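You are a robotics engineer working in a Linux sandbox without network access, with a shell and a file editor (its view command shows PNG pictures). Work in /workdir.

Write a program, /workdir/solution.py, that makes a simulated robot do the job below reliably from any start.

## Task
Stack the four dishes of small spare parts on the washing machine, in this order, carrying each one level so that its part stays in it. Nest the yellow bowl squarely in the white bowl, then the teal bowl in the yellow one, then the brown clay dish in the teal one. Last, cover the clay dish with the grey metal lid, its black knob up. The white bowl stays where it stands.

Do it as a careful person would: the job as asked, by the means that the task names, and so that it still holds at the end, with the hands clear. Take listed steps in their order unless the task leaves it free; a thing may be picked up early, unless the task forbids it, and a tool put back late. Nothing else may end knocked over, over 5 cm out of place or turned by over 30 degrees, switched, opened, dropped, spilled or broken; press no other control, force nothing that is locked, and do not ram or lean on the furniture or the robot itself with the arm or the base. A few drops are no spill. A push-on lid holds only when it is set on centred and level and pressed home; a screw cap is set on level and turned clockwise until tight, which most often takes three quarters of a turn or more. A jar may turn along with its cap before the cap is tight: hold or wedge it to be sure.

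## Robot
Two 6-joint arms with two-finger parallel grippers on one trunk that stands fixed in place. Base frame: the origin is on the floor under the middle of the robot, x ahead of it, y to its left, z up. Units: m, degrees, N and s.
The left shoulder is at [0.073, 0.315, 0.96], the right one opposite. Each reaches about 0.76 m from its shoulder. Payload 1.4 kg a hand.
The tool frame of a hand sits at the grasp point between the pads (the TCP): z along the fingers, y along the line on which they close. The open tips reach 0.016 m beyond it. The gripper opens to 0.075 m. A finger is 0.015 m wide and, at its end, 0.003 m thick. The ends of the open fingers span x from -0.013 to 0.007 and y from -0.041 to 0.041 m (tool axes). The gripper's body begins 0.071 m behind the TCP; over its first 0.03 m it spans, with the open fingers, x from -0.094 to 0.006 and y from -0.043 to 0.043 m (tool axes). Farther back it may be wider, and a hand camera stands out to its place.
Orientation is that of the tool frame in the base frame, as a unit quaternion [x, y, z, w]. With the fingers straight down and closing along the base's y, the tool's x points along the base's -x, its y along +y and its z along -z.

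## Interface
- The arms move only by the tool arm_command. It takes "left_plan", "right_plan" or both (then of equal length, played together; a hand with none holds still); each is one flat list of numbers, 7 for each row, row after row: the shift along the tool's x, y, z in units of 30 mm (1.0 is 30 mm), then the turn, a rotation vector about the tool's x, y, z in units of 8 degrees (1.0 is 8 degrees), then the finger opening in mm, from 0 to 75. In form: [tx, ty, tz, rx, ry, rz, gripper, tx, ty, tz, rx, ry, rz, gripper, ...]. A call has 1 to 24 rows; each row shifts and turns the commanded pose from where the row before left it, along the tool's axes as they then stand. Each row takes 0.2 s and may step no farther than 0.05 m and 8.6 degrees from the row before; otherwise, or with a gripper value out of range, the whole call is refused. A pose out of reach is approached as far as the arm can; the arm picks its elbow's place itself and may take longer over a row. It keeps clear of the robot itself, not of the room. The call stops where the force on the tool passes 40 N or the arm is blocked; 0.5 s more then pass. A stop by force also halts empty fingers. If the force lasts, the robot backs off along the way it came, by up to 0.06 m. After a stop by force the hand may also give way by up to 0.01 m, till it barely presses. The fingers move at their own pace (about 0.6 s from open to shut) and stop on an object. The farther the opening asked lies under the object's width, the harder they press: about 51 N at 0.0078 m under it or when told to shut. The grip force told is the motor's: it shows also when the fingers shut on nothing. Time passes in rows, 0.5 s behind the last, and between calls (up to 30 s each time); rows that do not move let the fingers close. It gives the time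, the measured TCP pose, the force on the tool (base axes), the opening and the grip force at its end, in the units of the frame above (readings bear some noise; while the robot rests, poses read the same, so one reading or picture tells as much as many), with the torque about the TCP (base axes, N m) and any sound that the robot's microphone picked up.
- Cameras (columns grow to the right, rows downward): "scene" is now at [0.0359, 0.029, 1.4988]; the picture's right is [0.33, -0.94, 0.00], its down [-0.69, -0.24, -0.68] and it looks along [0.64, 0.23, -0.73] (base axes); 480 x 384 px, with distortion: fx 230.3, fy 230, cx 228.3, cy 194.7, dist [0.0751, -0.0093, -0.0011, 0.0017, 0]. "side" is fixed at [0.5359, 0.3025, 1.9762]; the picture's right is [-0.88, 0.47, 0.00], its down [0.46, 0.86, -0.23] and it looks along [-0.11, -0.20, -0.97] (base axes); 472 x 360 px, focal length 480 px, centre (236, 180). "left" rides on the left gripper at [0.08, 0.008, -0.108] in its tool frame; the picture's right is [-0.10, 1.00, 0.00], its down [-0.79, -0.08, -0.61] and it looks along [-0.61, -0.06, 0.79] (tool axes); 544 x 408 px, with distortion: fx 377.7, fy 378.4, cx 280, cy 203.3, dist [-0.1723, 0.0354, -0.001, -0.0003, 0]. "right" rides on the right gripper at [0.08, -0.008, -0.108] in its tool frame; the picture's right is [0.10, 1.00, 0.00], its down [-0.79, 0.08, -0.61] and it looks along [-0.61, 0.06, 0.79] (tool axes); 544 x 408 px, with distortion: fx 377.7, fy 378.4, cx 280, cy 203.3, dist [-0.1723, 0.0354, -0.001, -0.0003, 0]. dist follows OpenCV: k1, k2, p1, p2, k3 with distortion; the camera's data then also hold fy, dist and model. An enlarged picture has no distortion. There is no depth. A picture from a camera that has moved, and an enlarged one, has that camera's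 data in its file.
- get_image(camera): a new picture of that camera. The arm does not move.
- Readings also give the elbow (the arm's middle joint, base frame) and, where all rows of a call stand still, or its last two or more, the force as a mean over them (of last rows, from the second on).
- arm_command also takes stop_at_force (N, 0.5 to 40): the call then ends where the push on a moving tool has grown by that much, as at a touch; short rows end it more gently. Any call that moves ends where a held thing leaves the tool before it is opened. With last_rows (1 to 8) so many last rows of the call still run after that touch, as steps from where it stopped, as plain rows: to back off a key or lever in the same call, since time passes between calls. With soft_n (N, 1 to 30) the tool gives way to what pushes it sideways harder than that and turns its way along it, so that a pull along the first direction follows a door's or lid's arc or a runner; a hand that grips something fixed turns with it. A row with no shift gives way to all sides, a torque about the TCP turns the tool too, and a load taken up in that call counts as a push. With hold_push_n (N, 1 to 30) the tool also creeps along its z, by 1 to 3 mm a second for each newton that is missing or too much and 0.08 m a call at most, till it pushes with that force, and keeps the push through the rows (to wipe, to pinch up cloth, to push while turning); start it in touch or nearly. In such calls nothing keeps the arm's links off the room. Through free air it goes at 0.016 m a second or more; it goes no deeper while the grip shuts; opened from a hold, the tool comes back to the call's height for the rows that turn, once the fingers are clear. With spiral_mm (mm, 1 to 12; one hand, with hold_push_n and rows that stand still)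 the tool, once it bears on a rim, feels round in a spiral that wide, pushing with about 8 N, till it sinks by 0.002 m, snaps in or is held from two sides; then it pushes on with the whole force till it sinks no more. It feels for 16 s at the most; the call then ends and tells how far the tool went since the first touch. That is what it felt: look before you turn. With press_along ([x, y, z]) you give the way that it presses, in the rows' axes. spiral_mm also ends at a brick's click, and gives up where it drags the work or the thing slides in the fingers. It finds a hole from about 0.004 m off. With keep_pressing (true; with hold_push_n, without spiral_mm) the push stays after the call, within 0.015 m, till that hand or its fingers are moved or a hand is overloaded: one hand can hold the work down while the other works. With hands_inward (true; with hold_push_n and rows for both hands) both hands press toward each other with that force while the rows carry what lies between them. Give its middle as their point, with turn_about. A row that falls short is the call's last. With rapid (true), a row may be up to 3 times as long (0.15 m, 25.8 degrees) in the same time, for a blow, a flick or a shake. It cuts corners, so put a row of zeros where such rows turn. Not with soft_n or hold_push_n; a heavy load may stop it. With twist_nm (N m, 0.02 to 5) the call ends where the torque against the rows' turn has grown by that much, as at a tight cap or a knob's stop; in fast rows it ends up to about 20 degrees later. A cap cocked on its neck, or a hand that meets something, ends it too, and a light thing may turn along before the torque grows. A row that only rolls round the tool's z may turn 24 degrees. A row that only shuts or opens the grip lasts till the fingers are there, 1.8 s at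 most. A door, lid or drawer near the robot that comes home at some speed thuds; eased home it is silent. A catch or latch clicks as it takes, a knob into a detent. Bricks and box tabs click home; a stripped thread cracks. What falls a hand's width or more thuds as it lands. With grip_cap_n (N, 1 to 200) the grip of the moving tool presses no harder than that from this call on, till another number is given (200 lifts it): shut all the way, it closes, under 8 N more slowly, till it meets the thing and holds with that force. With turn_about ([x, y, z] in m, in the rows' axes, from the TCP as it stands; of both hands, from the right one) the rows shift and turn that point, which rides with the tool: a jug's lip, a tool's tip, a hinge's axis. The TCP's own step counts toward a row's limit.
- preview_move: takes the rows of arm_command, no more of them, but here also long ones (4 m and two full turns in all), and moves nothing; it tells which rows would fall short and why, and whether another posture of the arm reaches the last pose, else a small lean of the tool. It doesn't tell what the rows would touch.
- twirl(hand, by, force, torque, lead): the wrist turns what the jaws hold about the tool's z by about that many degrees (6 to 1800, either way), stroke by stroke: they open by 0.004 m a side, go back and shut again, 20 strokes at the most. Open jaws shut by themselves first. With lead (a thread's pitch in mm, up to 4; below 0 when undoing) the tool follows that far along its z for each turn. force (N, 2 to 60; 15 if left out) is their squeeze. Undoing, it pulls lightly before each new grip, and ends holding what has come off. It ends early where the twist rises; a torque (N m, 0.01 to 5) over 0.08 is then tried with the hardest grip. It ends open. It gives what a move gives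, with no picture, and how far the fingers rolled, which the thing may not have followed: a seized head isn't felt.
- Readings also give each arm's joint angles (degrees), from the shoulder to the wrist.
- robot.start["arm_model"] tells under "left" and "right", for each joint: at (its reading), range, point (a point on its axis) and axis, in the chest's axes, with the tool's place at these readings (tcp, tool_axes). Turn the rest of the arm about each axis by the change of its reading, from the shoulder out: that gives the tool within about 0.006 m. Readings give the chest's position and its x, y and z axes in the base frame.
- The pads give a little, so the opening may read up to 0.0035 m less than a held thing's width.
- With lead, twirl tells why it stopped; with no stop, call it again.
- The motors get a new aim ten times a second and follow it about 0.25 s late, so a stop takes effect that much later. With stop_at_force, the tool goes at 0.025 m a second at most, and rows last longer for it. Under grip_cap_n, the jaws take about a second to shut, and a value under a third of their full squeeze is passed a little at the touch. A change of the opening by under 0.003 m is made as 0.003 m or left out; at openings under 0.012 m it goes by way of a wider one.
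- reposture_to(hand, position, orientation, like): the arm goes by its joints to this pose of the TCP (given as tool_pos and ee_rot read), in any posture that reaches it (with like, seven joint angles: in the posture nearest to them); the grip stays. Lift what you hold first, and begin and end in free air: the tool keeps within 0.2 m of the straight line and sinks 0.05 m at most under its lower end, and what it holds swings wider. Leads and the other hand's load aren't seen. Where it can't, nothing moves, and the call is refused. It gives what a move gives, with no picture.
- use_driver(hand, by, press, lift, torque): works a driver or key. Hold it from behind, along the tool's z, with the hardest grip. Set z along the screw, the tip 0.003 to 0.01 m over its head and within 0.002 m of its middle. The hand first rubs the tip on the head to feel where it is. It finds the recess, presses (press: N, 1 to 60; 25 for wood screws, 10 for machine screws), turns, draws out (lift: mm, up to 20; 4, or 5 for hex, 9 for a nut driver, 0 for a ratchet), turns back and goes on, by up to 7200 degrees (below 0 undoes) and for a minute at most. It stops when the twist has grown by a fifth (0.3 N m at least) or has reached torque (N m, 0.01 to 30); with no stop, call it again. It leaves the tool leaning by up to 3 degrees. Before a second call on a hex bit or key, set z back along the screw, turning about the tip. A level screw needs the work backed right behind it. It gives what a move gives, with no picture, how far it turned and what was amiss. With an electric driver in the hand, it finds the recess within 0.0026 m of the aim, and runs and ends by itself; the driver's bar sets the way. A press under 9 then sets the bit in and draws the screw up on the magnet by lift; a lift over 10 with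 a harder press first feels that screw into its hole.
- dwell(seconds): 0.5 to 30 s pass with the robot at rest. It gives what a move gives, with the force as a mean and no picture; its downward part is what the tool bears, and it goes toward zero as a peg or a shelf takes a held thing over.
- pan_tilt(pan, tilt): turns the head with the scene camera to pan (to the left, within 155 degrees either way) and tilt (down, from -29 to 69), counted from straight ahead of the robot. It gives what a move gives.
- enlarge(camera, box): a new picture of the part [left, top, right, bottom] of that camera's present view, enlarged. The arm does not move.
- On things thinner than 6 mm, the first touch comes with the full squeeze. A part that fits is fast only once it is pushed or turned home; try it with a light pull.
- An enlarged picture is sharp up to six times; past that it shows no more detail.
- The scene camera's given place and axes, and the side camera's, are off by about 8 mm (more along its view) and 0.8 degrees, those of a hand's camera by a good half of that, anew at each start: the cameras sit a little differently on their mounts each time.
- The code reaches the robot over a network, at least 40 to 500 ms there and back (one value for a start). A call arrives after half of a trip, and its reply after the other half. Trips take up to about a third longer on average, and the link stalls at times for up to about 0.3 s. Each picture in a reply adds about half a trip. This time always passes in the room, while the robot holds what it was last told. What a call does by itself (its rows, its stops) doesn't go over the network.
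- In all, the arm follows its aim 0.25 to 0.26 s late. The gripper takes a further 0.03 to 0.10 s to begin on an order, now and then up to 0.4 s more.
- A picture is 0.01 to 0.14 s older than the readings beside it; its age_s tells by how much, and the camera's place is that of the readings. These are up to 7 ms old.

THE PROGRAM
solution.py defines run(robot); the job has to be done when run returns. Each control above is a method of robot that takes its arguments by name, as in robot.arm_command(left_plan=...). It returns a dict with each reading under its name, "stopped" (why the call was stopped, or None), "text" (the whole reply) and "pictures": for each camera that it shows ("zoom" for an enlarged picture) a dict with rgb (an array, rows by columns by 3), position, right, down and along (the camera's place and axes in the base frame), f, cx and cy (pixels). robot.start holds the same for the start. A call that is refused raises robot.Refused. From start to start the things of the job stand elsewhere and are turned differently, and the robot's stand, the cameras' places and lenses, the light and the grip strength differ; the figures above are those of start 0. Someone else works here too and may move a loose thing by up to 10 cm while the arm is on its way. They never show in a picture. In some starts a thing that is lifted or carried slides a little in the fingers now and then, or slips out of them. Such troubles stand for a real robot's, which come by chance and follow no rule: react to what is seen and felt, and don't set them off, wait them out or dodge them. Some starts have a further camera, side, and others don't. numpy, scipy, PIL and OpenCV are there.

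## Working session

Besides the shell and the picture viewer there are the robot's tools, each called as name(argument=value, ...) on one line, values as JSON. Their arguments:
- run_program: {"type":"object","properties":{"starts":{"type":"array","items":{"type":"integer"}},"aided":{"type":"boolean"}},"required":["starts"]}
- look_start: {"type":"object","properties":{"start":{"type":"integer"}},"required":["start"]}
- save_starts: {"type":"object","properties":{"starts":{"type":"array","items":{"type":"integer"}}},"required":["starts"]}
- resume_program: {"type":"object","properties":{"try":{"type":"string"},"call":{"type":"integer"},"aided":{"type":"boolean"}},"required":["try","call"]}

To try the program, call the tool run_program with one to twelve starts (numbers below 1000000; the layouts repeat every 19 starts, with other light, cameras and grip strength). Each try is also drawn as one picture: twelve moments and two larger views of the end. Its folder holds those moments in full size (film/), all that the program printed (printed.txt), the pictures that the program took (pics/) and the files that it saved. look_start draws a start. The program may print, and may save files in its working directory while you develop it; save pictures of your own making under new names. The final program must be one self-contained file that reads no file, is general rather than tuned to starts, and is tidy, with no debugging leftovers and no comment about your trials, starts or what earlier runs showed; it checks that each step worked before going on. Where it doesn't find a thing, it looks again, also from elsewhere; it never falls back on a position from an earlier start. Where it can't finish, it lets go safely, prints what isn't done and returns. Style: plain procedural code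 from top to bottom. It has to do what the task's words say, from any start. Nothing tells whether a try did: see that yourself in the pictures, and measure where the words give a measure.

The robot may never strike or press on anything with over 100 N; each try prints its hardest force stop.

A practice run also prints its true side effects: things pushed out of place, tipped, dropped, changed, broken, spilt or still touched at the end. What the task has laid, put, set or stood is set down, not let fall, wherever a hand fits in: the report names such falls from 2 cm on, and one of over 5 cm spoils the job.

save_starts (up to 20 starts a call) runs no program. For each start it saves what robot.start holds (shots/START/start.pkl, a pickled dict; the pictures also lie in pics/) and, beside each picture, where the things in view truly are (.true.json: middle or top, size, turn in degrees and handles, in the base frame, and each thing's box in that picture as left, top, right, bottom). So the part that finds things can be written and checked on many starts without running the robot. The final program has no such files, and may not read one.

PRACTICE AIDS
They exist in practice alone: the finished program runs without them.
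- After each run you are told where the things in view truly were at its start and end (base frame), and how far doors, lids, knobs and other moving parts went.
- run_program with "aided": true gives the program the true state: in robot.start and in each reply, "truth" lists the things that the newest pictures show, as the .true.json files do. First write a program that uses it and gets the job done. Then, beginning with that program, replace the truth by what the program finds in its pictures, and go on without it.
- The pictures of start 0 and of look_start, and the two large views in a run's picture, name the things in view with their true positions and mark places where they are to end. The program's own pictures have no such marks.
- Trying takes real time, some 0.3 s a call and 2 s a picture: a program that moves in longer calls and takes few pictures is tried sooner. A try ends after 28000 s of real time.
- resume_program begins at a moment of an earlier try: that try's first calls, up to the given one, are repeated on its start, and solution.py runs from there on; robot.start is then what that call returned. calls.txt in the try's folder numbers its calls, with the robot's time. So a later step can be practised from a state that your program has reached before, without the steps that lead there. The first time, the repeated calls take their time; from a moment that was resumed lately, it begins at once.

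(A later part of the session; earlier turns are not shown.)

```bash
cd /workdir && wc -l dev/main.py && sed -n 1,420p dev/main.py
```

```text
1154 dev/main.py
"""Stack the dishes of spare parts on the washing machine and cover them with the lid.

Poses are 4 x 4 matrices in the base frame. A dish's frame has its origin in the middle of
its foot and z up its axis.
"""
import itertools
import math
from types import SimpleNamespace

import cv2
import numpy as np
from scipy.spatial.transform import Rotation

# ---------------------------------------------------------------------------- the job

ORDER = ["white", "yellow", "teal", "clay", "lid"]
UNDER = dict(zip(ORDER[1:], ORDER))
WORDS = {"white": "white bowl", "yellow": "yellow bowl", "teal": "teal bowl", "clay": "clay dish", "lid": "lid", "reel": "reel"}
WORKTOP = 0.85


def bowl_parts(radius, tint):
    wall = [(radius * r, 0.066 * z) for r, z in ((0.45, 0), (0.78, 0.2), (0.95, 0.6), (1, 1))]
    lip = [(radius + 0.0026, 0.0645), (radius + 0.0026, 0.0665), (radius + 0.001, 0.068)]
    return [(wall, tint), (lip, tint)]


# Each thing is made of convex round parts: a profile of (radius, height) and a colour.
PARTS = {
    "white": bowl_parts(0.074, None),
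    "yellow": bowl_parts(0.070, "yellow"),
    "teal": bowl_parts(0.070, "teal"),
    "clay": [([(0.033, 0), (0.0645, 0.0236), (0.0696, 0.0544), (0.067, 0.056)], "clay")],
    "lid": [([(0.0826, 0.006), (0.045, 0.019), (0.007, 0.021)], None),
            ([(0.007, 0.021), (0.007, 0.032)], "black"),
            ([(0.007, 0.032), (0.0165, 0.036), (0.0165, 0.044), (0.014, 0.046)], "black")],
    "reel": [([(0.0136, 0), (0.0136, 0.0027)], None), ([(0.0117, 0.0027), (0.0117, 0.0293)], "blue"),
             ([(0.0136, 0.0293), (0.0136, 0.032)], None)],
}
CREASES = {"clay": [(0.0696, 0.0544), (0.067, 0.056)]}  # circles that show inside the outline, seen from above
RIM = {"white": (0.0766, 0.066), "yellow": (0.0726, 0.066), "teal": (0.0726, 0.066), "clay": (0.0696, 0.056),
       "lid": (0.0826, 0.006), "reel": (0.014, 0.016), "fingers": (0, 0)}
SEAT = {"yellow": 0.017, "teal": 0.029, "clay": 0.039, "lid": 0.056}  # foot over the foot of the dish below
BITE = {"yellow": 0.018, "teal": 0.023, "clay": 0.027, "lid": 0}  # finger tips under the rim
SQUEEZE = {"yellow": 15, "teal": 15, "clay": 45, "lid": 30}
# The share of its outline that a free thing shows.
CLEAR = {"white": 0.8, "yellow": 0.8, "teal": 0.8, "clay": 0.62, "lid": 0.8, "reel": 0.7}
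COVERED = {"white": 0.3, "yellow": 0.13, "teal": 0.2, "clay": 0.13}  # the least that shows under a held dish
WALL_LEAN = 7.5
MOST_LEAN = 7  # degrees by which a carried dish may be tipped
KNOB_HEIGHT = 0.042
FLOOR = 0.005  # a dish's floor over its foot
MOST_GOES = 6

# ---------------------------------------------------------------------------- the robot

HANDS = {"left": 1, "right": -1}
UPPER_ARM, FOREARM, FOREARM_CRANK = 0.264, math.hypot(0.245, 0.06), math.atan2(0.06, 0.245)
PLAY = np.array([0.2, 0.62, 0.42, 0.28, 0.32, 0.18])  # degrees by which friction holds each joint back
STRETCH = 0.0005  # how far the arm reaches out as it is rid of a load
# The edges of one open finger that the hand's camera sees, in the tool frame.
FINGER = np.array([(-0.031, 0.0375, -0.016), (-0.007, 0.0375, 0.0155), (0.005, 0.0375, 0.016),
                   (0.0057, 0.0398, 0.015), (0.006, 0.0446, -0.012), (0.006, 0.0526, -0.031)])
# Balls (x, y, z, radius) round the camera, its stalk, the gripper's body and the fingers.
BODY = np.array([(0.08, 0.004, -0.108, 0.016), (0.08, -0.004, -0.108, 0.016), (0.045, 0, -0.125, 0.008),
                 (-0.005, 0.07, -0.085, 0.012), (-0.005, -0.07, -0.085, 0.012), (-0.044, 0, -0.14, 0.04),
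                 (-0.044, 0, -0.24, 0.05), (-0.08, 0.03, -0.085, 0.014), (-0.08, -0.03, -0.085, 0.014)])
FINGERS = np.array([(0, side * y, z, 0.008) for side in (1, -1) for y, z in ((0.03, 0.008), (0.036, -0.02), (0.045, -0.055))])

state = SimpleNamespace()


class Setback(Exception):
    """A step did not work; the text says how."""


# ---------------------------------------------------------------------------- geometry

def turn(axis, degrees):
    c, s = math.cos(math.radians(degrees)), math.sin(math.radians(degrees))
    return np.array({"x": [[1, 0, 0], [0, c, -s], [0, s, c]], "y": [[c, 0, s], [0, 1, 0], [-s, 0, c]],
                     "z": [[c, -s, 0], [s, c, 0], [0, 0, 1]]}[axis], float)


def pose(position, rotation=np.eye(3)):
    M = np.eye(4)
    M[:3, :3], M[:3, 3] = rotation, position
    return M


def apply(M, points):
    return np.asarray(points) @ M[:3, :3].T + M[:3, 3]


def shifted(M, by):
    return pose(M[:3, 3] + by, M[:3, :3])


def backed(M, distance):
    return shifted(M, -distance * M[:3, 2])


def spin(vector):
    return Rotation.from_rotvec(vector).as_matrix()


def gap(A, B):
    """The shift and the rotation vector, in base axes, that lead from A to B."""
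    return B[:3, 3] - A[:3, 3], Rotation.from_matrix(B[:3, :3] @ A[:3, :3].T).as_rotvec()


def blend(A, B, share):
    shift, rotation = gap(A, B)
    return pose(A[:3, 3] + share * shift, spin(share * rotation) @ A[:3, :3])


def rim_middle(name, M):
    return apply(M, (0, 0, RIM[name][1]))


def tipped(M, other=np.eye(4)):
    """Degrees between the axes of two dishes, or between a dish's axis and the vertical."""
    return math.degrees(math.acos(np.clip(M[:3, 2] @ other[:3, 2], -1, 1)))


def upright_to(axis):
    """The smallest rotation that takes the vertical to this axis."""
    side = np.cross([0, 0, 1], axis)
    return spin(side / np.sinc(math.acos(np.clip(axis[2], -0.999, 1)) / math.pi))


def shoulder(hand):
    return np.array([0.06, 0.3 * HANDS[hand], 0.96])


def heading(hand, position):
    x, y = position[:2] - shoulder(hand)[:2]
    return math.degrees(math.atan2(y, x))


def tool_pose(hand, q):
    M = pose(shoulder(hand), turn("z", q[0])) @ pose((0.02, 0, 0), turn("y", q[1]))
    M = M @ pose((0, 0, UPPER_ARM), turn("y", q[2] - 90)) @ pose((0.245, 0, 0.06), turn("y", q[3]))
    return M @ pose((0.074, 0, 0), turn("z", q[4]) @ turn("x", q[5])) @ pose((0.1663, 0, -0.044), turn("y", 90))


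def joints(hand, M):
    """Joint angles for a tool pose, and how much reach is to spare (below zero where it can't be had)."""
    wrist = apply(M, (-0.044, 0, -0.1663)) - shoulder(hand)
    swing = math.degrees(math.atan2(wrist[1], wrist[0]))
    A = turn("z", -swing) @ M[:3, :3]
    yaw, pitch = math.degrees(math.asin(np.clip(A[1, 2], -1, 1))), math.atan2(-A[2, 2], A[0, 2])
    B = (turn("y", math.degrees(pitch)) @ turn("z", yaw)).T @ A
    out, up = math.hypot(wrist[0], wrist[1]) - 0.02 - 0.074 * math.cos(pitch), wrist[2] + 0.074 * math.sin(pitch)
    span = math.hypot(out, up)
    bend = math.acos(np.clip((span ** 2 - UPPER_ARM ** 2 - FOREARM ** 2) / (2 * UPPER_ARM * FOREARM), -1, 1))
    lift = math.atan2(out, up) - math.atan2(FOREARM * math.sin(bend), UPPER_ARM + FOREARM * math.cos(bend))
    elbow = bend + FOREARM_CRANK
    q = np.array([swing, math.degrees(lift), math.degrees(elbow), 90 + math.degrees(pitch - lift - elbow), yaw,
                  math.degrees(math.atan2(B[2, 1], B[1, 1]))])
    to_stop = min(172 - q[2], 87 - abs(q[3]), 87 - abs(q[4]), 116 - abs(q[5]))
    return q, min(UPPER_ARM + FOREARM - span, 0.003 * to_stop)


# ---------------------------------------------------------------------------- fitting outlines to pictures

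RING = np.radians(np.arange(0, 360, 3.0))


def circle(radius, height, angles=RING):
    return np.c_[radius * np.cos(angles), radius * np.sin(angles), np.full(len(angles), height)]


def pixels(pic, points, lens=True):
    d = points - pic["position"]
    depth = np.maximum(d @ pic["along"], 0.01)
    x, y = d @ pic["right"] / depth, d @ pic["down"] / depth
    if lens and "dist" in pic:
        k1, k2, p1, p2, k3 = pic["dist"]
        r2 = np.minimum(x * x + y * y, 2.0)
        g = 1 + r2 * (k1 + r2 * (k2 + r2 * k3))
        x, y = x * g + 2 * p1 * x * y + p2 * (r2 + 2 * x * x), y * g + p1 * (r2 + 2 * y * y) + 2 * p2 * x * y
    return np.stack([pic["f"] * x + pic["cx"], pic.get("fy", pic["f"]) * y + pic["cy"]], -1)


def in_view(pic, uv):
    height, width = pic["rgb"].shape[:2]
    return (uv[..., 0] > 4) & (uv[..., 1] > 4) & (uv[..., 0] < width - 5) & (uv[..., 1] < height - 5)


def colours_at(pic, uv):
    uv = uv.astype(np.float32)
    return cv2.remap(pic["rgb"], uv[..., 0], uv[..., 1], cv2.INTER_LINEAR, borderMode=cv2.BORDER_REPLICATE)


def tinted(tint, rgb):
    """How well colours match a tint, from 0 to 1; for black, a measure of darkness."""
    r, g, b = rgb[..., 0], rgb[..., 1], rgb[..., 2]
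    top = rgb.max(-1) + 12
    if tint == "yellow":
        return np.clip(((g - b) / top - 0.2) / 0.15, 0, 1) * (r > 0.9 * g)
    if tint == "teal":
        return np.clip(((np.minimum(g, 1.2 * b) - r) / top - 0.15) / 0.15, 0, 1)
    if tint == "clay":
        return np.clip(((r - np.maximum(g, b)) / top - 0.12) / 0.15, 0, 1) * ((g - b) / top < 0.25)
    if tint == "blue":
        return np.clip(((b - np.maximum(r, g)) / top - 0.12) / 0.15, 0, 1)
    return 2.5 * np.log(150 / np.minimum(top, 150))


def finger_edges():
    edges = []
    for side in (1, -1):
        corners = FINGER * [1, side, 1]
        for a, b, count in zip(corners, corners[1:], (14, 8, 3, 12, 14)):
            points = a + np.outer((np.arange(count) + 0.5) / count, b - a)
            edges.append((points, points + 0.01 * side * (b - a), "black"))
    return edges


def dish_edges(pic, name, M):
    hulls = []
    for profile, tint in PARTS[name]:
        cloud = np.concatenate([circle(r, z) for r, z in profile])
        uv = pixels(pic, apply(M, cloud), lens=False).astype(np.float32)
        ring = cv2.convexHull(uv, returnPoints=False)[:, 0]
        ring = np.r_[ring, ring[0]]
        hulls.append((cloud[ring], uv[ring], np.r_[0, np.cumsum(np.linalg.norm(np.diff(uv[ring], axis=0), axis=1))], tint))
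    step = max(hull[2][-1] for hull in hulls) / 200
    eye = apply(np.linalg.inv(M), pic["position"])
    near = math.atan2(eye[1], eye[0]) + np.radians(np.arange(-81, 82, 3))
    edges = [(circle(r, z, near), circle(r, z, near + 0.01), None) for r, z in CREASES.get(name, ()) if eye[2] > z + 0.004]
    for cloud, _, way, tint in hulls:
        at = np.arange(0, way[-1], step / 2 if tint == "black" else step)
        points, ahead = (np.stack([np.interp(s, way, c, period=way[-1]) for c in cloud.T], 1) for s in (at, at + 0.5))
        flat = pixels(pic, apply(M, points), lens=False).tolist()
        free = np.ones(len(at), bool)
        for other, border, _, other_tint in hulls:
            nearer = abs(other[0, 2] - eye[2]) < abs(cloud[0, 2] - eye[2])
            if other is not cloud and (nearer if name == "reel" else other_tint in (tint, "black")):
                free &= [cv2.pointPolygonTest(border, uv, True) < -0.3 for uv in flat]
        edges.append((points[free], ahead[free], tint))
    return edges


def nested(name, points):
    """Which points of a dish are hidden down in the dish that it goes into."""
    if UNDER.get(name) not in state.where:
        return np.zeros(len(points), bool)
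    radius, height = RIM[UNDER[name]]
    x, y, z = apply(np.linalg.inv(state.where[UNDER[name]]), points).T
    return (np.hypot(x, y) < radius) & (z < height + 0.002)


def outline(pic, name, M):
    """Points of a thing's outline in its own frame, their outward normals in the picture and their tints."""
    edges = finger_edges() if name == "fingers" else dish_edges(pic, name, M)
    points, ahead = (np.concatenate([edge[k] for edge in edges]) for k in (0, 1))
    along = pixels(pic, apply(M, ahead)) - pixels(pic, apply(M, points))
    normals = np.c_[along[:, 1], -along[:, 0]] / np.maximum(np.linalg.norm(along, axis=1), 1e-9)[:, None]
    shown = ~nested(name, apply(M, points))
    return points[shown], normals[shown], np.array([edge[2] for edge in edges for _ in edge[0]], object)[shown]


def edge_table(pic, uv, normals, tints, reach, depth):
    """The edges within reach of each outline point, by half pixels: their scores and their exact offsets."""
    deep = int(np.clip(2 * depth, 6, 30))
    offsets = np.arange(-2 * reach - deep, 2 * reach + 7) / 2
    at = uv[:, None] + offsets[None, :, None] * normals[:, None]
    along = np.c_[-normals[:, 1], normals[:, 0]][:, None]
    rgb = sum(colours_at(pic, at + side * along) for side in (-1.5, 0, 1.5)) / 3
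    k = np.arange(deep, len(offsets) - 6)
    slope = np.linalg.norm(rgb[:, k + 1] - rgb[:, k - 1], axis=2)
    score = slope / (slope + 6) * in_view(pic, at[:, k])
    for tint in set(tints) - {None}:
        has = tinted(tint, rgb[tints == tint])
        within = has[:, k - 6] if tint == "black" else np.maximum(has[:, k - 6], has[:, k - deep])
        score[tints == tint] *= 0.15 + 0.85 * np.clip(within - has[:, k + 6], 0, 1)
    before, after = np.roll(slope, 1, 1), np.roll(slope, -1, 1)
    peak = (slope >= before) & (slope > after) & (slope > 2)
    peak[:, [0, -1]] = False
    return score * peak, offsets[k] + peak * 0.25 * (before - after) / np.minimum(before - 2 * slope + after, -1e-3)


def best_step(J, score, exact, reach, z, rng):
    """The change of pose that lays most outline points on edges. J gives their motion; z is the change so far."""
    slack = max(0.6, reach / 12)
    last, wide = score.shape[1] - 1, int(5 * slack)
    padded = np.pad(score, ((0, 0), (wide, wide)))
    near = np.max([padded[:, d:d + last + 1] * math.exp(-0.125 * ((d - wide) / slack) ** 2) for d in range(2 * wide + 1)], 0)

    def merit(steps):
        k = np.clip(np.rint(2 * (steps @ J.T + reach)).astype(int), 0, last)
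        return (near[np.arange(len(J)), k] * (k > 0) * (k < last)).sum(1) - ((z + steps) ** 2).sum(1)

    row, column = np.nonzero(score)
    rows, offsets, scores = J[row], exact[row, column], score[row, column]
    odds = scores ** 3 / np.sqrt(np.bincount(row, scores ** 3)[row])
    picks = rng.choice(len(row), (3000 if reach > 3 else 1, 5), p=odds / odds.sum())
    A, b = rows[picks] / slack, offsets[picks] / slack
    tries = np.linalg.solve(A.transpose(0, 2, 1) @ A + np.eye(5), (np.einsum("nij,ni->nj", A, b) - z)[..., None])[..., 0]
    tries[0] = 0
    best = tries[np.argsort(-merit(tries))[:12]]
    for step in best:
        for _ in range(6):
            weight = scores * np.exp(-0.5 * ((offsets - rows @ step) / (1.3 * slack)) ** 2) / (4 * slack ** 2)
            step[:] = np.linalg.solve((rows.T * weight) @ rows + np.eye(5), rows.T @ (weight * offsets) - z)
    return best[merit(best).argmax()]


def fit(pic, name, guess, shift, tip, axes=np.eye(3)):
    """Fit a thing's outline, about `shift` metres (along the given axes) and `tip` degrees from a guess.

    Gives the pose, the share of the outline in view that lies on edges, and the doubt of the position in metres.
    """
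    rng = np.random.default_rng(0)
    spread = np.r_[np.ones(3) * shift, np.radians([tip, tip])]
    pivot = rim_middle(name, guess)

    def moved(z):
        R = spin(guess[:3, :2] @ (z[3:] * spread[3:]))
        return pose(pivot + axes @ (z[:3] * spread[:3]) + R @ (guess[:3, 3] - pivot), R @ guess[:3, :3])

    scale = pic["f"] / max((pivot - pic["position"]) @ pic["along"], 0.08)
    widest, z = int(np.clip(2.5 * np.max(shift) * scale, 8, 90)), np.zeros(5)
    for reach in (widest, max(widest // 2, 8), max(widest // 4, 8), 7, 3):
        points, normals, tints = outline(pic, name, moved(z))
        if len(points) < 20:
            return guess, 0.0, np.inf
        uv = pixels(pic, apply(moved(z), points))
        J = np.stack([((pixels(pic, apply(moved(z + 0.01 * e), points)) - uv) * normals).sum(1) / 0.01 for e in np.eye(5)], 1)
        score, exact = edge_table(pic, uv, normals, tints, reach, 0.006 * scale)
        pic["dbg"] = uv, 0 * uv[:, 0]  #DBG
        if np.count_nonzero(score) < 20:
            return guess, 0.0, np.inf
        step = best_step(J, score, exact, reach, z, rng)
        z = z + step
    hit = (score * (abs(exact - (J @ step)[:, None]) < 1.2)).max(1)
    doubt = np.sqrt(np.diag(np.linalg.inv((J.T * hit) @ J / 4 + np.eye(5)))) * spread
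    pic["dbg"] = uv, hit  #DBG
    dbg_fit(pic, name, guess, shift, tip, moved(z), hit.sum() / max(in_view(pic, uv).sum(), 60), np.linalg.norm(doubt[:3]))  #DBG
    return moved(z), hit.sum() / max(in_view(pic, uv).sum(), 60), np.linalg.norm(doubt[:3])


def best_fit(pic, name, guess, shift, tip):
    """Fit near the guess, or farther from it where that matches clearly better."""
    near, far = fit(pic, name, guess, shift, tip), fit(pic, name, guess, min(3 * shift, 0.025), 2 * tip)
    return (far if far[1] > near[1] + 0.08 else near)[:2]


def looks_right(pic, name, M):
    """Whether a dish shows its colour inside its rim, the lid its black knob or the reel its blue thread."""
    if name == "reel":
        return tinted("blue", colours_at(pic, pixels(pic, apply(M, circle(0.01, RIM[name][1])))[None])).mean() > 0.25
    radius, height = (0.014, 0.04) if name == "lid" else (RIM[name][0], RIM[name][1] - 0.008)
    uv = pixels(pic, apply(M, np.concatenate([circle(share * radius, height, RING[::4]) for share in (0.4, 0.6, 0.8)])))
    rgb = colours_at(pic, uv[None])[0][in_view(pic, uv)]
    shows = tinted("black", rgb) > 1 if name == "lid" else pale(rgb) if name == "white" else tinted(name, rgb) > 0.3
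    pic["shows"] = np.mean(shows) if len(rgb) else 0  #DBG
    return len(rgb) > 10 and np.mean(shows) > (0.4 if name in ("white", "lid") else 0.15)


def pale(rgb):
    return (rgb.max(-1) > 60) & (rgb.min(-1) > 0.6 * rgb.max(-1))


def likely_places(pic, name, foot):
    """Where a thing with its foot at this height shows its rim and colour, the best place first."""
    radius, height = RIM[name]
    cell = 0.0025
    x, y = np.meshgrid(np.arange(0.2, 1.05, cell), np.arange(-0.6, 0.7, cell), indexing="ij")

    def plan_view(z):
        uv = pixels(pic, np.stack([x, y, np.full(x.shape, foot + z)], -1))
        return colours_at(pic, uv), in_view(pic, uv)

    def mean_under(image, kernel):
        return cv2.filter2D(image.astype(np.float32), -1, (kernel / kernel.sum()).astype(np.float32))

    top, seen = plan_view(height)
    gx, gy = (cv2.Sobel(top, cv2.CV_32F, *order) / 8 for order in ((0, 1), (1, 0)))
    norm = seen / ((gx * gx + gy * gy).sum(2) + 30)
    u, v = np.meshgrid(*[np.arange(-40, 41) * cell] * 2, indexing="ij")
    r, angle = np.hypot(u, v), np.arctan2(v, u)
    ring = np.exp(-0.5 * ((r - radius + 0.001) / 0.002) ** 2).astype(np.float32)
    score = sum(cv2.filter2D((part.sum(2) * norm).astype(np.float32), -1, (ring * wave / ring.sum()).astype(np.float32))
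                for part, wave in ((gx * gx - gy * gy, np.cos(2 * angle)), (2 * gx * gy, np.sin(2 * angle))))
    if name == "lid":
        knob = tinted("black", plan_view(KNOB_HEIGHT)[0]) > 1
        score *= mean_under(pale(top), r < radius) * mean_under(knob, r < 0.013)
    elif name == "reel":
        score = mean_under(tinted("blue", top), r < 0.01) - 2 * mean_under(tinted("blue", top), r < 0.035)
    else:
        score *= mean_under(pale(top) if name == "white" else tinted(name, top), r < radius - 0.005)
    places = []
    for _ in range(4):
        i, j = np.unravel_index(score.argmax(), score.shape)
        if score[i, j] > 0.03:
            places.append(pose((x[i, j], y[i, j], foot)))
        score[np.hypot(x - x[i, j], y - y[i, j]) < 0.04] = 0
    return places


def leaning_places(pic):
    """Poses of the lid leaning on the stack at which it shows a black knob on a pale ground, the best first."""
    radius, scored = RIM["lid"][0], []
    for way, tilt in itertools.product(range(0, 360, 4), range(15, 80, 4)):
        R = turn("z", way) @ turn("y", tilt)
        upper_edge = state.where["white"][:3, 3] + turn("z", way) @ (0.067, 0, -2 * radius * R[2, 0])
        M = pose(upper_edge + R @ (radius, 0, -RIM["lid"][1]), R)
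        knob, ground = colours_at(pic, pixels(pic, apply(M, [circle(0.01, KNOB_HEIGHT), circle(0.07, 0.01)])))
        scored.append((np.mean(tinted("black", knob) > 1) * np.mean(pale(ground)), M))
    places = []
    for score, M in sorted(scored, key=lambda entry: -entry[0]):
        if score > 0.3 and all(tipped(M, other) > 15 for other in places):
            places.append(M)
    return places[:3]


# ---------------------------------------------------------------------------- looking
```

```bash
cd /workdir && sed -n 420,800p dev/main.py
```

```text
# ---------------------------------------------------------------------------- looking

def developed(camera, pic):
    """A picture smoothed and freed of its camera's colour cast, which the pale room in its first picture tells."""
    rgb = cv2.GaussianBlur(pic["rgb"].astype(np.float32), (0, 0), 0.8)
    if camera not in state.gains:
        room = rgb[(rgb.max(-1) > 80) & (rgb.min(-1) > 0.45 * rgb.max(-1))]
        white = np.median(room, 0) if len(room) else np.ones(3, np.float32)
        state.gains[camera] = white.mean() / white
    gains = state.gains[camera]
    return {**pic, "rgb": np.minimum(rgb * gains, 255 * gains.min())}


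def head_picture(middle=None, half=0.105):
    """An enlarged picture from the head: of the room round a point, or of the whole worktop."""
    head = state.head
    height, width = head["rgb"].shape[:2]
    if middle is None:
        uv = pixels(head, np.array([(x, y, WORKTOP) for x in (0.33, 0.9) for y in (-0.42, 0.52)]))
        low, high = uv.min(0), uv.max(0)
    else:
        size = half * head["f"] / ((middle - head["position"]) @ head["along"]) * np.array([1.25, 1])
        low, high = pixels(head, middle) - size, pixels(head, middle) + size
    low = np.clip(low, 0, (width - 30, height - 30))
    high = np.clip(high, low + 24, (width, height))
    reply = state.robot.enlarge(camera="scene", box=[int(v) for v in (*low, *high)])
    dbg_pic(reply, "scene")  #DBG
    return developed("scene", reply["pictures"]["zoom"])


def hand_picture(hand):
    reply = state.robot.get_image(camera=hand)
    dbg_pic(reply, hand)  #DBG
    pic = developed(hand, reply["pictures"][hand])
    pic["position"] = pic["position"] - reading(hand)[:3, :3] @ state.mount.get(hand, np.zeros(3))
    return pic


def calibrate(hand):
    """Find where the hand's camera truly sits, from the place of the open fingers in its picture."""
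    if hand not in state.mount:
        tool = reading(hand)
        seen, match, _ = fit(hand_picture(hand), "fingers", tool, 0.005, 0.01)
        if match > 0.6:
            state.mount[hand] = tool[:3, :3].T @ (seen[:3, 3] - tool[:3, 3])


def head_look(name, guess, shift, tip):
    """The pose of a thing that stands free, as the head sees it near a guess; None if it isn't there."""
    pic = head_picture(apply(guess, (0, 0, 0.035)))
    seen, match = best_fit(pic, name, guess, shift, tip)
    return seen if match > 0.55 * CLEAR[name] and looks_right(pic, name, seen) else None


def part_shows(name):
    """Whether the head sees the red button or the black washer in its bowl."""
    M, (radius, height) = state.where[name], RIM[name]
    pic = head_picture(apply(M, (0, 0, 0.035)))
    opening = np.stack([circle(r, height) for r in np.arange(0.002, radius - 0.005, 0.002)])
    rgb = colours_at(pic, pixels(pic, apply(M, opening)))
    redness = (rgb[..., 0] - rgb[..., 1]) / (rgb.max(-1) + 12)
    return np.mean(redness > 0.5 if name == "yellow" else (redness > -0.15) & (rgb.max(-1) < 60)) > 0.003


def look_from_hand(hand):
    """A picture of the worktop from the hand's camera."""
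    swing(hand, tool_pose(hand, (heading(hand, np.array([0.6, 0.07])), -10, 90, 70, 0, 0)))
    pic = hand_picture(hand)
    park(hand)
    return pic


def find(name, *guesses):
    """Find a thing afresh: where it is expected, else all over the worktop, from the head and then from each hand."""
    guesses += (state.where[name],) if name in state.where else ()
    for guess in guesses:
        seen = head_look(name, guess, 0.008, 4)
        if seen is not None:
            return seen
    feet = {round(z, 2) for z in [state.worktop] + [M[2, 3] for M in guesses]}
    taken = [M[:2, 3] for other, M in state.where.items() if other != name and other not in state.stack]
    for viewer in ("head", "left", "right", "head"):
        pic = head_picture() if viewer == "head" else look_from_hand(viewer)
        places = [guess for foot in sorted(feet) for guess in likely_places(pic, name, foot)]
        if name == "lid" and len(state.stack) > 1:
            places += leaning_places(pic)
        for guess in places:
            if any(np.linalg.norm(place - guess[:2, 3]) < 0.07 for place in taken):
                continue
            seen = head_look(name, guess, 0.015, 2 + tipped(guess) / 12)
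            if seen is None and viewer != "head":
                near, match = best_fit(pic, name, guess, 0.015, 4)
                seen = near if match > 0.6 * CLEAR[name] and looks_right(pic, name, near) else None
            if seen is not None:
                return seen
    raise Setback(f"the {WORDS[name]} is nowhere to be seen")


def over_clay(point):
    return np.linalg.norm((point - rim_middle("clay", state.where["clay"]))[:2]) < 0.055


def reel_near(pic, middle):
    """The pose of the reel, standing or lying any way with its middle at the height of this point; None if it isn't there."""
    ways = [np.eye(3)] + [turn("z", way) @ turn("y", 90) for way in range(0, 180, 15)]
    fits = [fit(pic, "reel", pose(middle - R[:, 2] * RIM["reel"][1], R), np.array([0.006, 0.006, 0.002]), 4) for R in ways]
    seen, match, _ = max(fits, key=lambda found: found[1])
    pic["fits"] = [round(float(f[1]), 2) for f in fits]  #DBG
    return seen if match > 0.55 * CLEAR["reel"] and looks_right(pic, "reel", seen) else None


def find_reel():
    """The reel's pose in the clay dish, else on the worktop as the head or a hand sees it; None if it is nowhere."""
    floor = apply(state.where["clay"], (0, 0, FLOOR))
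    for viewer in ("dish", "head", "left", "right"):
        pic = look_from_hand(viewer) if viewer in HANDS else head_picture(floor if viewer == "dish" else None)
        for place in likely_places(pic, "reel", floor[2] if viewer == "dish" else state.worktop):
            middle = rim_middle("reel", place)
            if over_clay(middle) == (viewer == "dish"):
                seen = reel_near(head_picture(middle) if viewer == "head" else pic, middle)
                if seen is not None:
                    return seen
    return None


# ---------------------------------------------------------------------------- moving

def reading(hand):
    return pose(state.reply[hand + "_tool_pos"], Rotation.from_quat(state.reply[hand + "_ee_rot"]).as_matrix())


def follow(hand, poses, openings=None, **options):
    """Send the tool through these poses, one a row, leading each joint by its play."""
    openings = openings or [state.opening[hand]] * len(poses)
    for first in range(0, len(poses), 24):
        plan, aim, sent, lead = [], state.aim[hand], state.sent[hand], state.lead[hand]
        for goal, opening in zip(poses[first:first + 24], openings[first:first + 24]):
            q = joints(hand, goal)[0]
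            change = q - joints(hand, aim)[0]
            lead = lead + (PLAY * np.sign(change) - lead) * np.minimum(abs(change) / 0.35, 1)
            led = tool_pose(hand, q + lead) @ np.linalg.inv(tool_pose(hand, q)) @ goal
            step = np.linalg.inv(sent) @ led
            plan += [*step[:3, 3] / 0.03, *Rotation.from_matrix(step[:3, :3]).as_rotvec(degrees=True) / 8, opening]
            aim, sent = goal, led
        state.reply = state.robot.arm_command(**{hand + "_plan": [float(v) for v in plan]}, **options)
        state.aim[hand], state.sent[hand], state.lead[hand], state.opening[hand] = aim, sent, lead, opening
        dbg_move(hand)  #DBG
        if state.reply["stopped"] or "out of reach" in state.reply["text"]:
            start_from_reading(hand)
            if "left the tool" in state.reply["text"]:
                state.held = None
                raise Setback("it slipped out of the fingers")
            raise Setback(f"the {hand} arm didn't get there: {state.reply['stopped'] or 'out of reach'}")


def start_from_reading(hand):
    state.aim[hand], state.sent[hand], state.lead[hand] = reading(hand), reading(hand), np.zeros(6)


def eased(path, pace):
    """Poses along path(0..1) that start and end gently and lie at most `pace` metres apart."""
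    probes = [path(s) for s in np.linspace(0, 1, 21)]
    longest = max(max(np.linalg.norm(shift), 0.25 * np.linalg.norm(rotation)) for shift, rotation in map(gap, probes, probes[1:]))
    count = max(2, math.ceil(20 * longest * 1.6 / pace))
    return [path(0.5 - 0.5 * math.cos(math.pi * k / count)) for k in range(1, count + 1)]


def move(hand, goal, pace=0.02):
    start = state.aim[hand]
    follow(hand, eased(lambda s: blend(start, goal, s), pace))


def swing(hand, goal):
    """Go to a pose joint by joint, so that the whole way is within reach."""
    a, b = joints(hand, state.aim[hand])[0], joints(hand, goal)[0]
    follow(hand, eased(lambda s: tool_pose(hand, a + s * (b - a)), 0.028))


def steer(hand, goal, pace=0.015, within=0.0015, tries=5):
    """Bring the tool's reading to a pose, making up for sag and friction."""
    for _ in range(tries):
        shift, rotation = gap(reading(hand), goal)
        if np.linalg.norm(shift) < within and np.linalg.norm(rotation) < 8 * within:
            break
        aim = pose(state.aim[hand][:3, 3] + shift, spin(rotation) @ state.aim[hand][:3, :3])
        lead = np.linalg.norm(gap(goal, aim)[0])
        move(hand, blend(goal, aim, min(1, (0.04 if state.held else 0.02) / max(lead, 1e-6))), pace)


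def set_fingers(hand, *openings, **options):
    follow(hand, [state.aim[hand]] * len(openings), list(openings), **options)


def drawn_back(hand, tool):
    """A pose high and near the shoulder, with the arm pointing the same way."""
    return tool_pose(hand, (joints(hand, tool)[0][0], -10, 90, 45, 0, 0))


def park(hand):
    swing(hand, tool_pose(hand, (35 * HANDS[hand], 0, 80, 55, 0, 0)))
    set_fingers(hand, 75)
    state.busy = None


# ---------------------------------------------------------------------------- planning

def seat_of(name):
    """Where a thing comes to rest on the one below it: bowls level, the lid flat on the rim."""
    below = UNDER[name]
    base = state.where[below]
    R = base[:3, :3] if name == "lid" else np.eye(3)
    return pose(rim_middle(below, base) + R[:, 2] * (SEAT[name] - RIM[below][1]), R)


def above(below):
    return pose(rim_middle(below, state.where[below]) + (0, 0, 0.025))


def on_stack(name):
    return np.linalg.norm(state.where[name][:2, 3] - state.where[state.stack[-1]][:2, 3]) < 0.1


def grip_in_dish(name, side, tilt, bite):
    """The tool in the frame of a dish that it holds by the knob, or by the wall on the dish's +x side."""
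    lean = 0 if name == "lid" else WALL_LEAN
    R = turn("y", lean) @ turn("z", -90 * side) @ turn("y", 180 - tilt)
    if name == "lid":
        return pose((0, 0, KNOB_HEIGHT), R)
    bite = min(bite, 0.047 * math.cos(math.radians(tilt)))
    ahead = bite * math.tan(math.radians(tilt)) / 2 - 0.01
    corner = (0.0665 - bite * math.tan(math.radians(lean)), -side * ahead, RIM[name][1] - bite)
    return pose(corner - R @ (0.007, 0, 0.016), R)


def facing(hand, M, bearing):
    """A dish's pose, turned about its axis so that its +x side lies at this bearing from the arm's heading."""
    return pose(M[:3, 3], upright_to(M[:3, 2]) @ turn("z", heading(hand, M[:3, 3]) + bearing))


def clearance(tool, balls, names):
    """The least distance of balls on the tool from the worktop and from the named things."""
    points = apply(tool, balls[:, :3])
    least = points[:, 2] - state.worktop - 0.008
    for name in names:
        foot = state.where[name][:3, 3]
        away = np.linalg.norm(points[:, :2] - foot[:2], axis=1)
        solids = ((0.083, 0.012), (0.055, 0.021), (0.017, 0.046)) if name == "lid" else ((RIM[name][0], RIM[name][1] + 0.002),)
        for radius, height in solids:
            beside, over = away - radius, points[:, 2] - foot[2] - height
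            least = np.minimum(least, np.where((beside > 0) & (over > 0), np.hypot(beside, over), np.maximum(beside, over)))
    return (least - balls[:, 3]).min()


def strain(hand, tools, balls, names):
    """A cost that grows as poses come near the end of the arm's reach or near other things."""
    spare = min(joints(hand, tool)[1] for tool in tools)
    room = min(clearance(tool, balls, names) for tool in tools)
    return (max(0, 0.03 - spare) / 0.01) ** 2 + (max(0, 0.022 - room) / 0.006) ** 2 + 100 * (spare < 0) + 100 * (room < 0.003)


def choose_grip(name):
    """The hand, grip and bearings that best serve both to pick a thing up and to lower it on the stack.

    A dish at the end of the reach may be gripped a little short: the closing fingers then draw it in.
    """
    others = [other for other in state.where if other != name]
    source, seat, below, bite = state.where[name], seat_of(name), UNDER[name], BITE[name]
    if on_stack(name):
        bite = np.clip(rim_middle(name, source)[2] - rim_middle(below, state.where[below])[2] - 0.004, 0.01, bite)
    plans = []
    for hand, side, tilt, short in itertools.product(HANDS, (1, -1), range(35, 66, 5), (0,) if name == "lid" else (0, 0.014)):
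        grip = grip_in_dish(name, side, tilt, bite)
        catch = shifted(grip, (-0.3 * short, side * short, 0))
        picks, places = [], []
        for bearing in side * (np.arange(60, 121, 15) if name == "lid" else np.arange(100, 161, 10)):
            bias = abs(abs(bearing) - (90 if name == "lid" else 125)) / 60
            goes = sum(tried[:2] == (name, hand) and abs(tried[2] - bearing) < 15 for tried in state.tried)
            dish = facing(hand, source, bearing)
            tool, sunken = dish @ catch, -15 * dish[2, 0] * on_stack(name)
            tools = (backed(tool, 0.09), backed(tool, 0.045), tool, shifted(tool, (0, 0, 0.02)))
            picks.append((bias + sunken + goes ** 3 / 2 + strain(hand, tools, np.r_[BODY, FINGERS], others), bearing))
            tools = [facing(hand, M, bearing) @ grip for M in (above(below), seat)]
            places.append((bias + strain(hand, tools + [backed(tools[1], 0.05)], BODY, others), bearing))
        cost = min(picks)[0] + min(places)[0] + abs(tilt - 42) / 12 + 1.5 * (side != HANDS[hand]) + 2.5 * (short > 0)
        plans.append(SimpleNamespace(cost=cost, hand=hand, grip=catch, pick=min(picks)[1], place=min(places)[1]))
        plans[-1].tilt = tilt + (short > 0)  #DBG
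    best = min(plans, key=lambda plan: plan.cost)
    print("plan", name, best.hand, best.pick, best.place, best.tilt, round(best.cost, 1))  #DBG
    if best.cost > 100:
        raise Setback("no hand can reach it there")
    return best


def hovering(tool, distance):
    rise = min(distance, 0.03)
    return shifted(backed(tool, distance - rise / 2), (0, 0, rise))


def room_in_clay(tool):
    """How far the half-open fingers stay from the wall and the rim of the clay dish."""
    back = np.arange(-0.07, 0.017, 0.004)
    wide = np.interp(back, (-0.07, -0.012, 0.016), (0.053, 0.029, 0.024))
    edges = np.concatenate([np.c_[np.full(len(back), 0.006), side * wide, back] for side in (1, -1)])
    x, y, z = apply(np.linalg.inv(state.where["clay"]) @ tool, edges).T
    inside, over = np.interp(z, (FLOOR, 0.027, 0.056), (0.031, 0.0605, 0.0645)) - np.hypot(x, y), z - RIM["clay"][1]
    return np.where(over > 0, np.hypot(inside, over), inside).min()


def reel_holds(hand, middle, ways, depth):
    """The costs and poses of a tool that holds the reel with its middle here, heading these ways and closing level."""
    holds = []
    for way, tilt in itertools.product(ways, (10, 20, 30, 40, 48) + (() if over_clay(middle) else (-35,))):
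        tool = backed(pose(middle, turn("z", way) @ turn("y", 180 - tilt)), depth)
        cost = strain(hand, [hovering(tool, distance) for distance in (0, 0.04, 0.08)], BODY, state.where)
        if over_clay(middle):
            room = min(room_in_clay(hovering(tool, distance)) for distance in (0, 0.02, 0.04))
            cost += (max(0, 0.009 - room) / 0.003) ** 2 + 100 * (room < -0.003)
        else:
            cost += strain(hand, [shifted(tool, (0, 0, 0.045))], FINGERS, state.where)
        holds.append((cost + abs(joints(hand, tool)[0][5]) / 100, tool))
    return [hold for hold in holds if hold[0] < 70]


def choose_reel_move(reel):
    """The hand and the two tool poses that stand the reel in the clay dish or, failing that, lay it ready for that.

    Lying on the worktop across the arm's heading, it can be taken with the camera raised and turned on end.
    """
    ways = math.degrees(math.atan2(reel[1, 2], reel[0, 2])) + np.arange(0, 360, 15 if tipped(reel) < 45 else 90)
    spots = [np.r_[state.home[name][:2, 3], state.worktop + RIM["reel"][0]] for name in ORDER[1:-1]]
    source, moves = rim_middle("reel", reel), []
    for hand in HANDS:
        picks = reel_holds(hand, source, ways, 0.016 if over_clay(source) else 0.009)
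        goals = [(0, apply(state.where["clay"], (0, 0, FLOOR + RIM["reel"][1])), np.eye(3)[2])]
        for spot in spots:
            across = turn("z", heading(hand, spot) - 72 * HANDS[hand])[:, 0]
            goals.append((60 * np.linalg.norm(spot - shoulder(hand)), spot, across))
        for detour, middle, axis in goals:
            for (a, pick), (b, place) in itertools.product(picks, reel_holds(hand, middle, range(0, 360, 10), 0.009)):
                askew = math.degrees(math.acos(min(1, abs(axis @ place[:3, :3] @ pick[:3, :3].T @ reel[:3, 2]))))
                moves.append((detour + a + b + (askew / 4) ** 2, hand, pick, place))
    if not moves or min(move[0] for move in moves) > 100:
        raise Setback("no hand can reach it there")
    b = min(moves, key=lambda move: move[0]); print("reel plan", round(b[0], 1), b[1], [(T[:3, 3].round(3), joints(b[1], T)[0].round(), round(tipped(T)), round(room_in_clay(T) * 1000)) for T in b[2:]])  #DBG
    return min(moves, key=lambda move: move[0])[1:]


def within_reach(hand, tool, spare=0.012):
    """The pose, drawn in toward the shoulder as far as the arm needs."""
    inward = -turn("z", heading(hand, tool[:3, 3]))[:, 0]
    for pull in np.arange(0, 0.12, 0.005):
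        if joints(hand, shifted(tool, pull * inward))[1] >= spare:
            return shifted(tool, pull * inward)
    return tool


# ---------------------------------------------------------------------------- the steps

def hand_look(hand, name, guess, shift, tip, bearing=None):
    """A thing's pose as the hand's camera sees it, near a guess.

    With the bearing of a hand that is already at it, the view is too close to tell distance or tilt, and these are kept.
    """
    pic = hand_picture(hand)
    if name == "reel":
        middle = rim_middle(name, guess)
        ways = [rim_middle(name, place) - middle for place in likely_places(pic, name, middle[2] - RIM[name][1])]
        guess = shifted(guess, next((way for way in ways if np.linalg.norm(way) < 4 * shift), 0))
    if bearing is None:
        seen, match = best_fit(pic, name, guess, shift, tip)
    else:
        seen, match, _ = fit(pic, name, guess, shift * np.array([1, 0.15, 0.8]), tip, facing(hand, guess, bearing)[:3, :3])
    if match < 0.4 * CLEAR[name] or not looks_right(pic, name, seen):
        raise Setback("it is no longer where it was seen")
    return seen


def pick_up(name, plan):
    """Close in on a thing by the hand's camera and grip it."""
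    hand, seen = plan.hand, state.where[name]
    view = backed(facing(hand, seen, plan.pick) @ plan.grip, 0.10)
```

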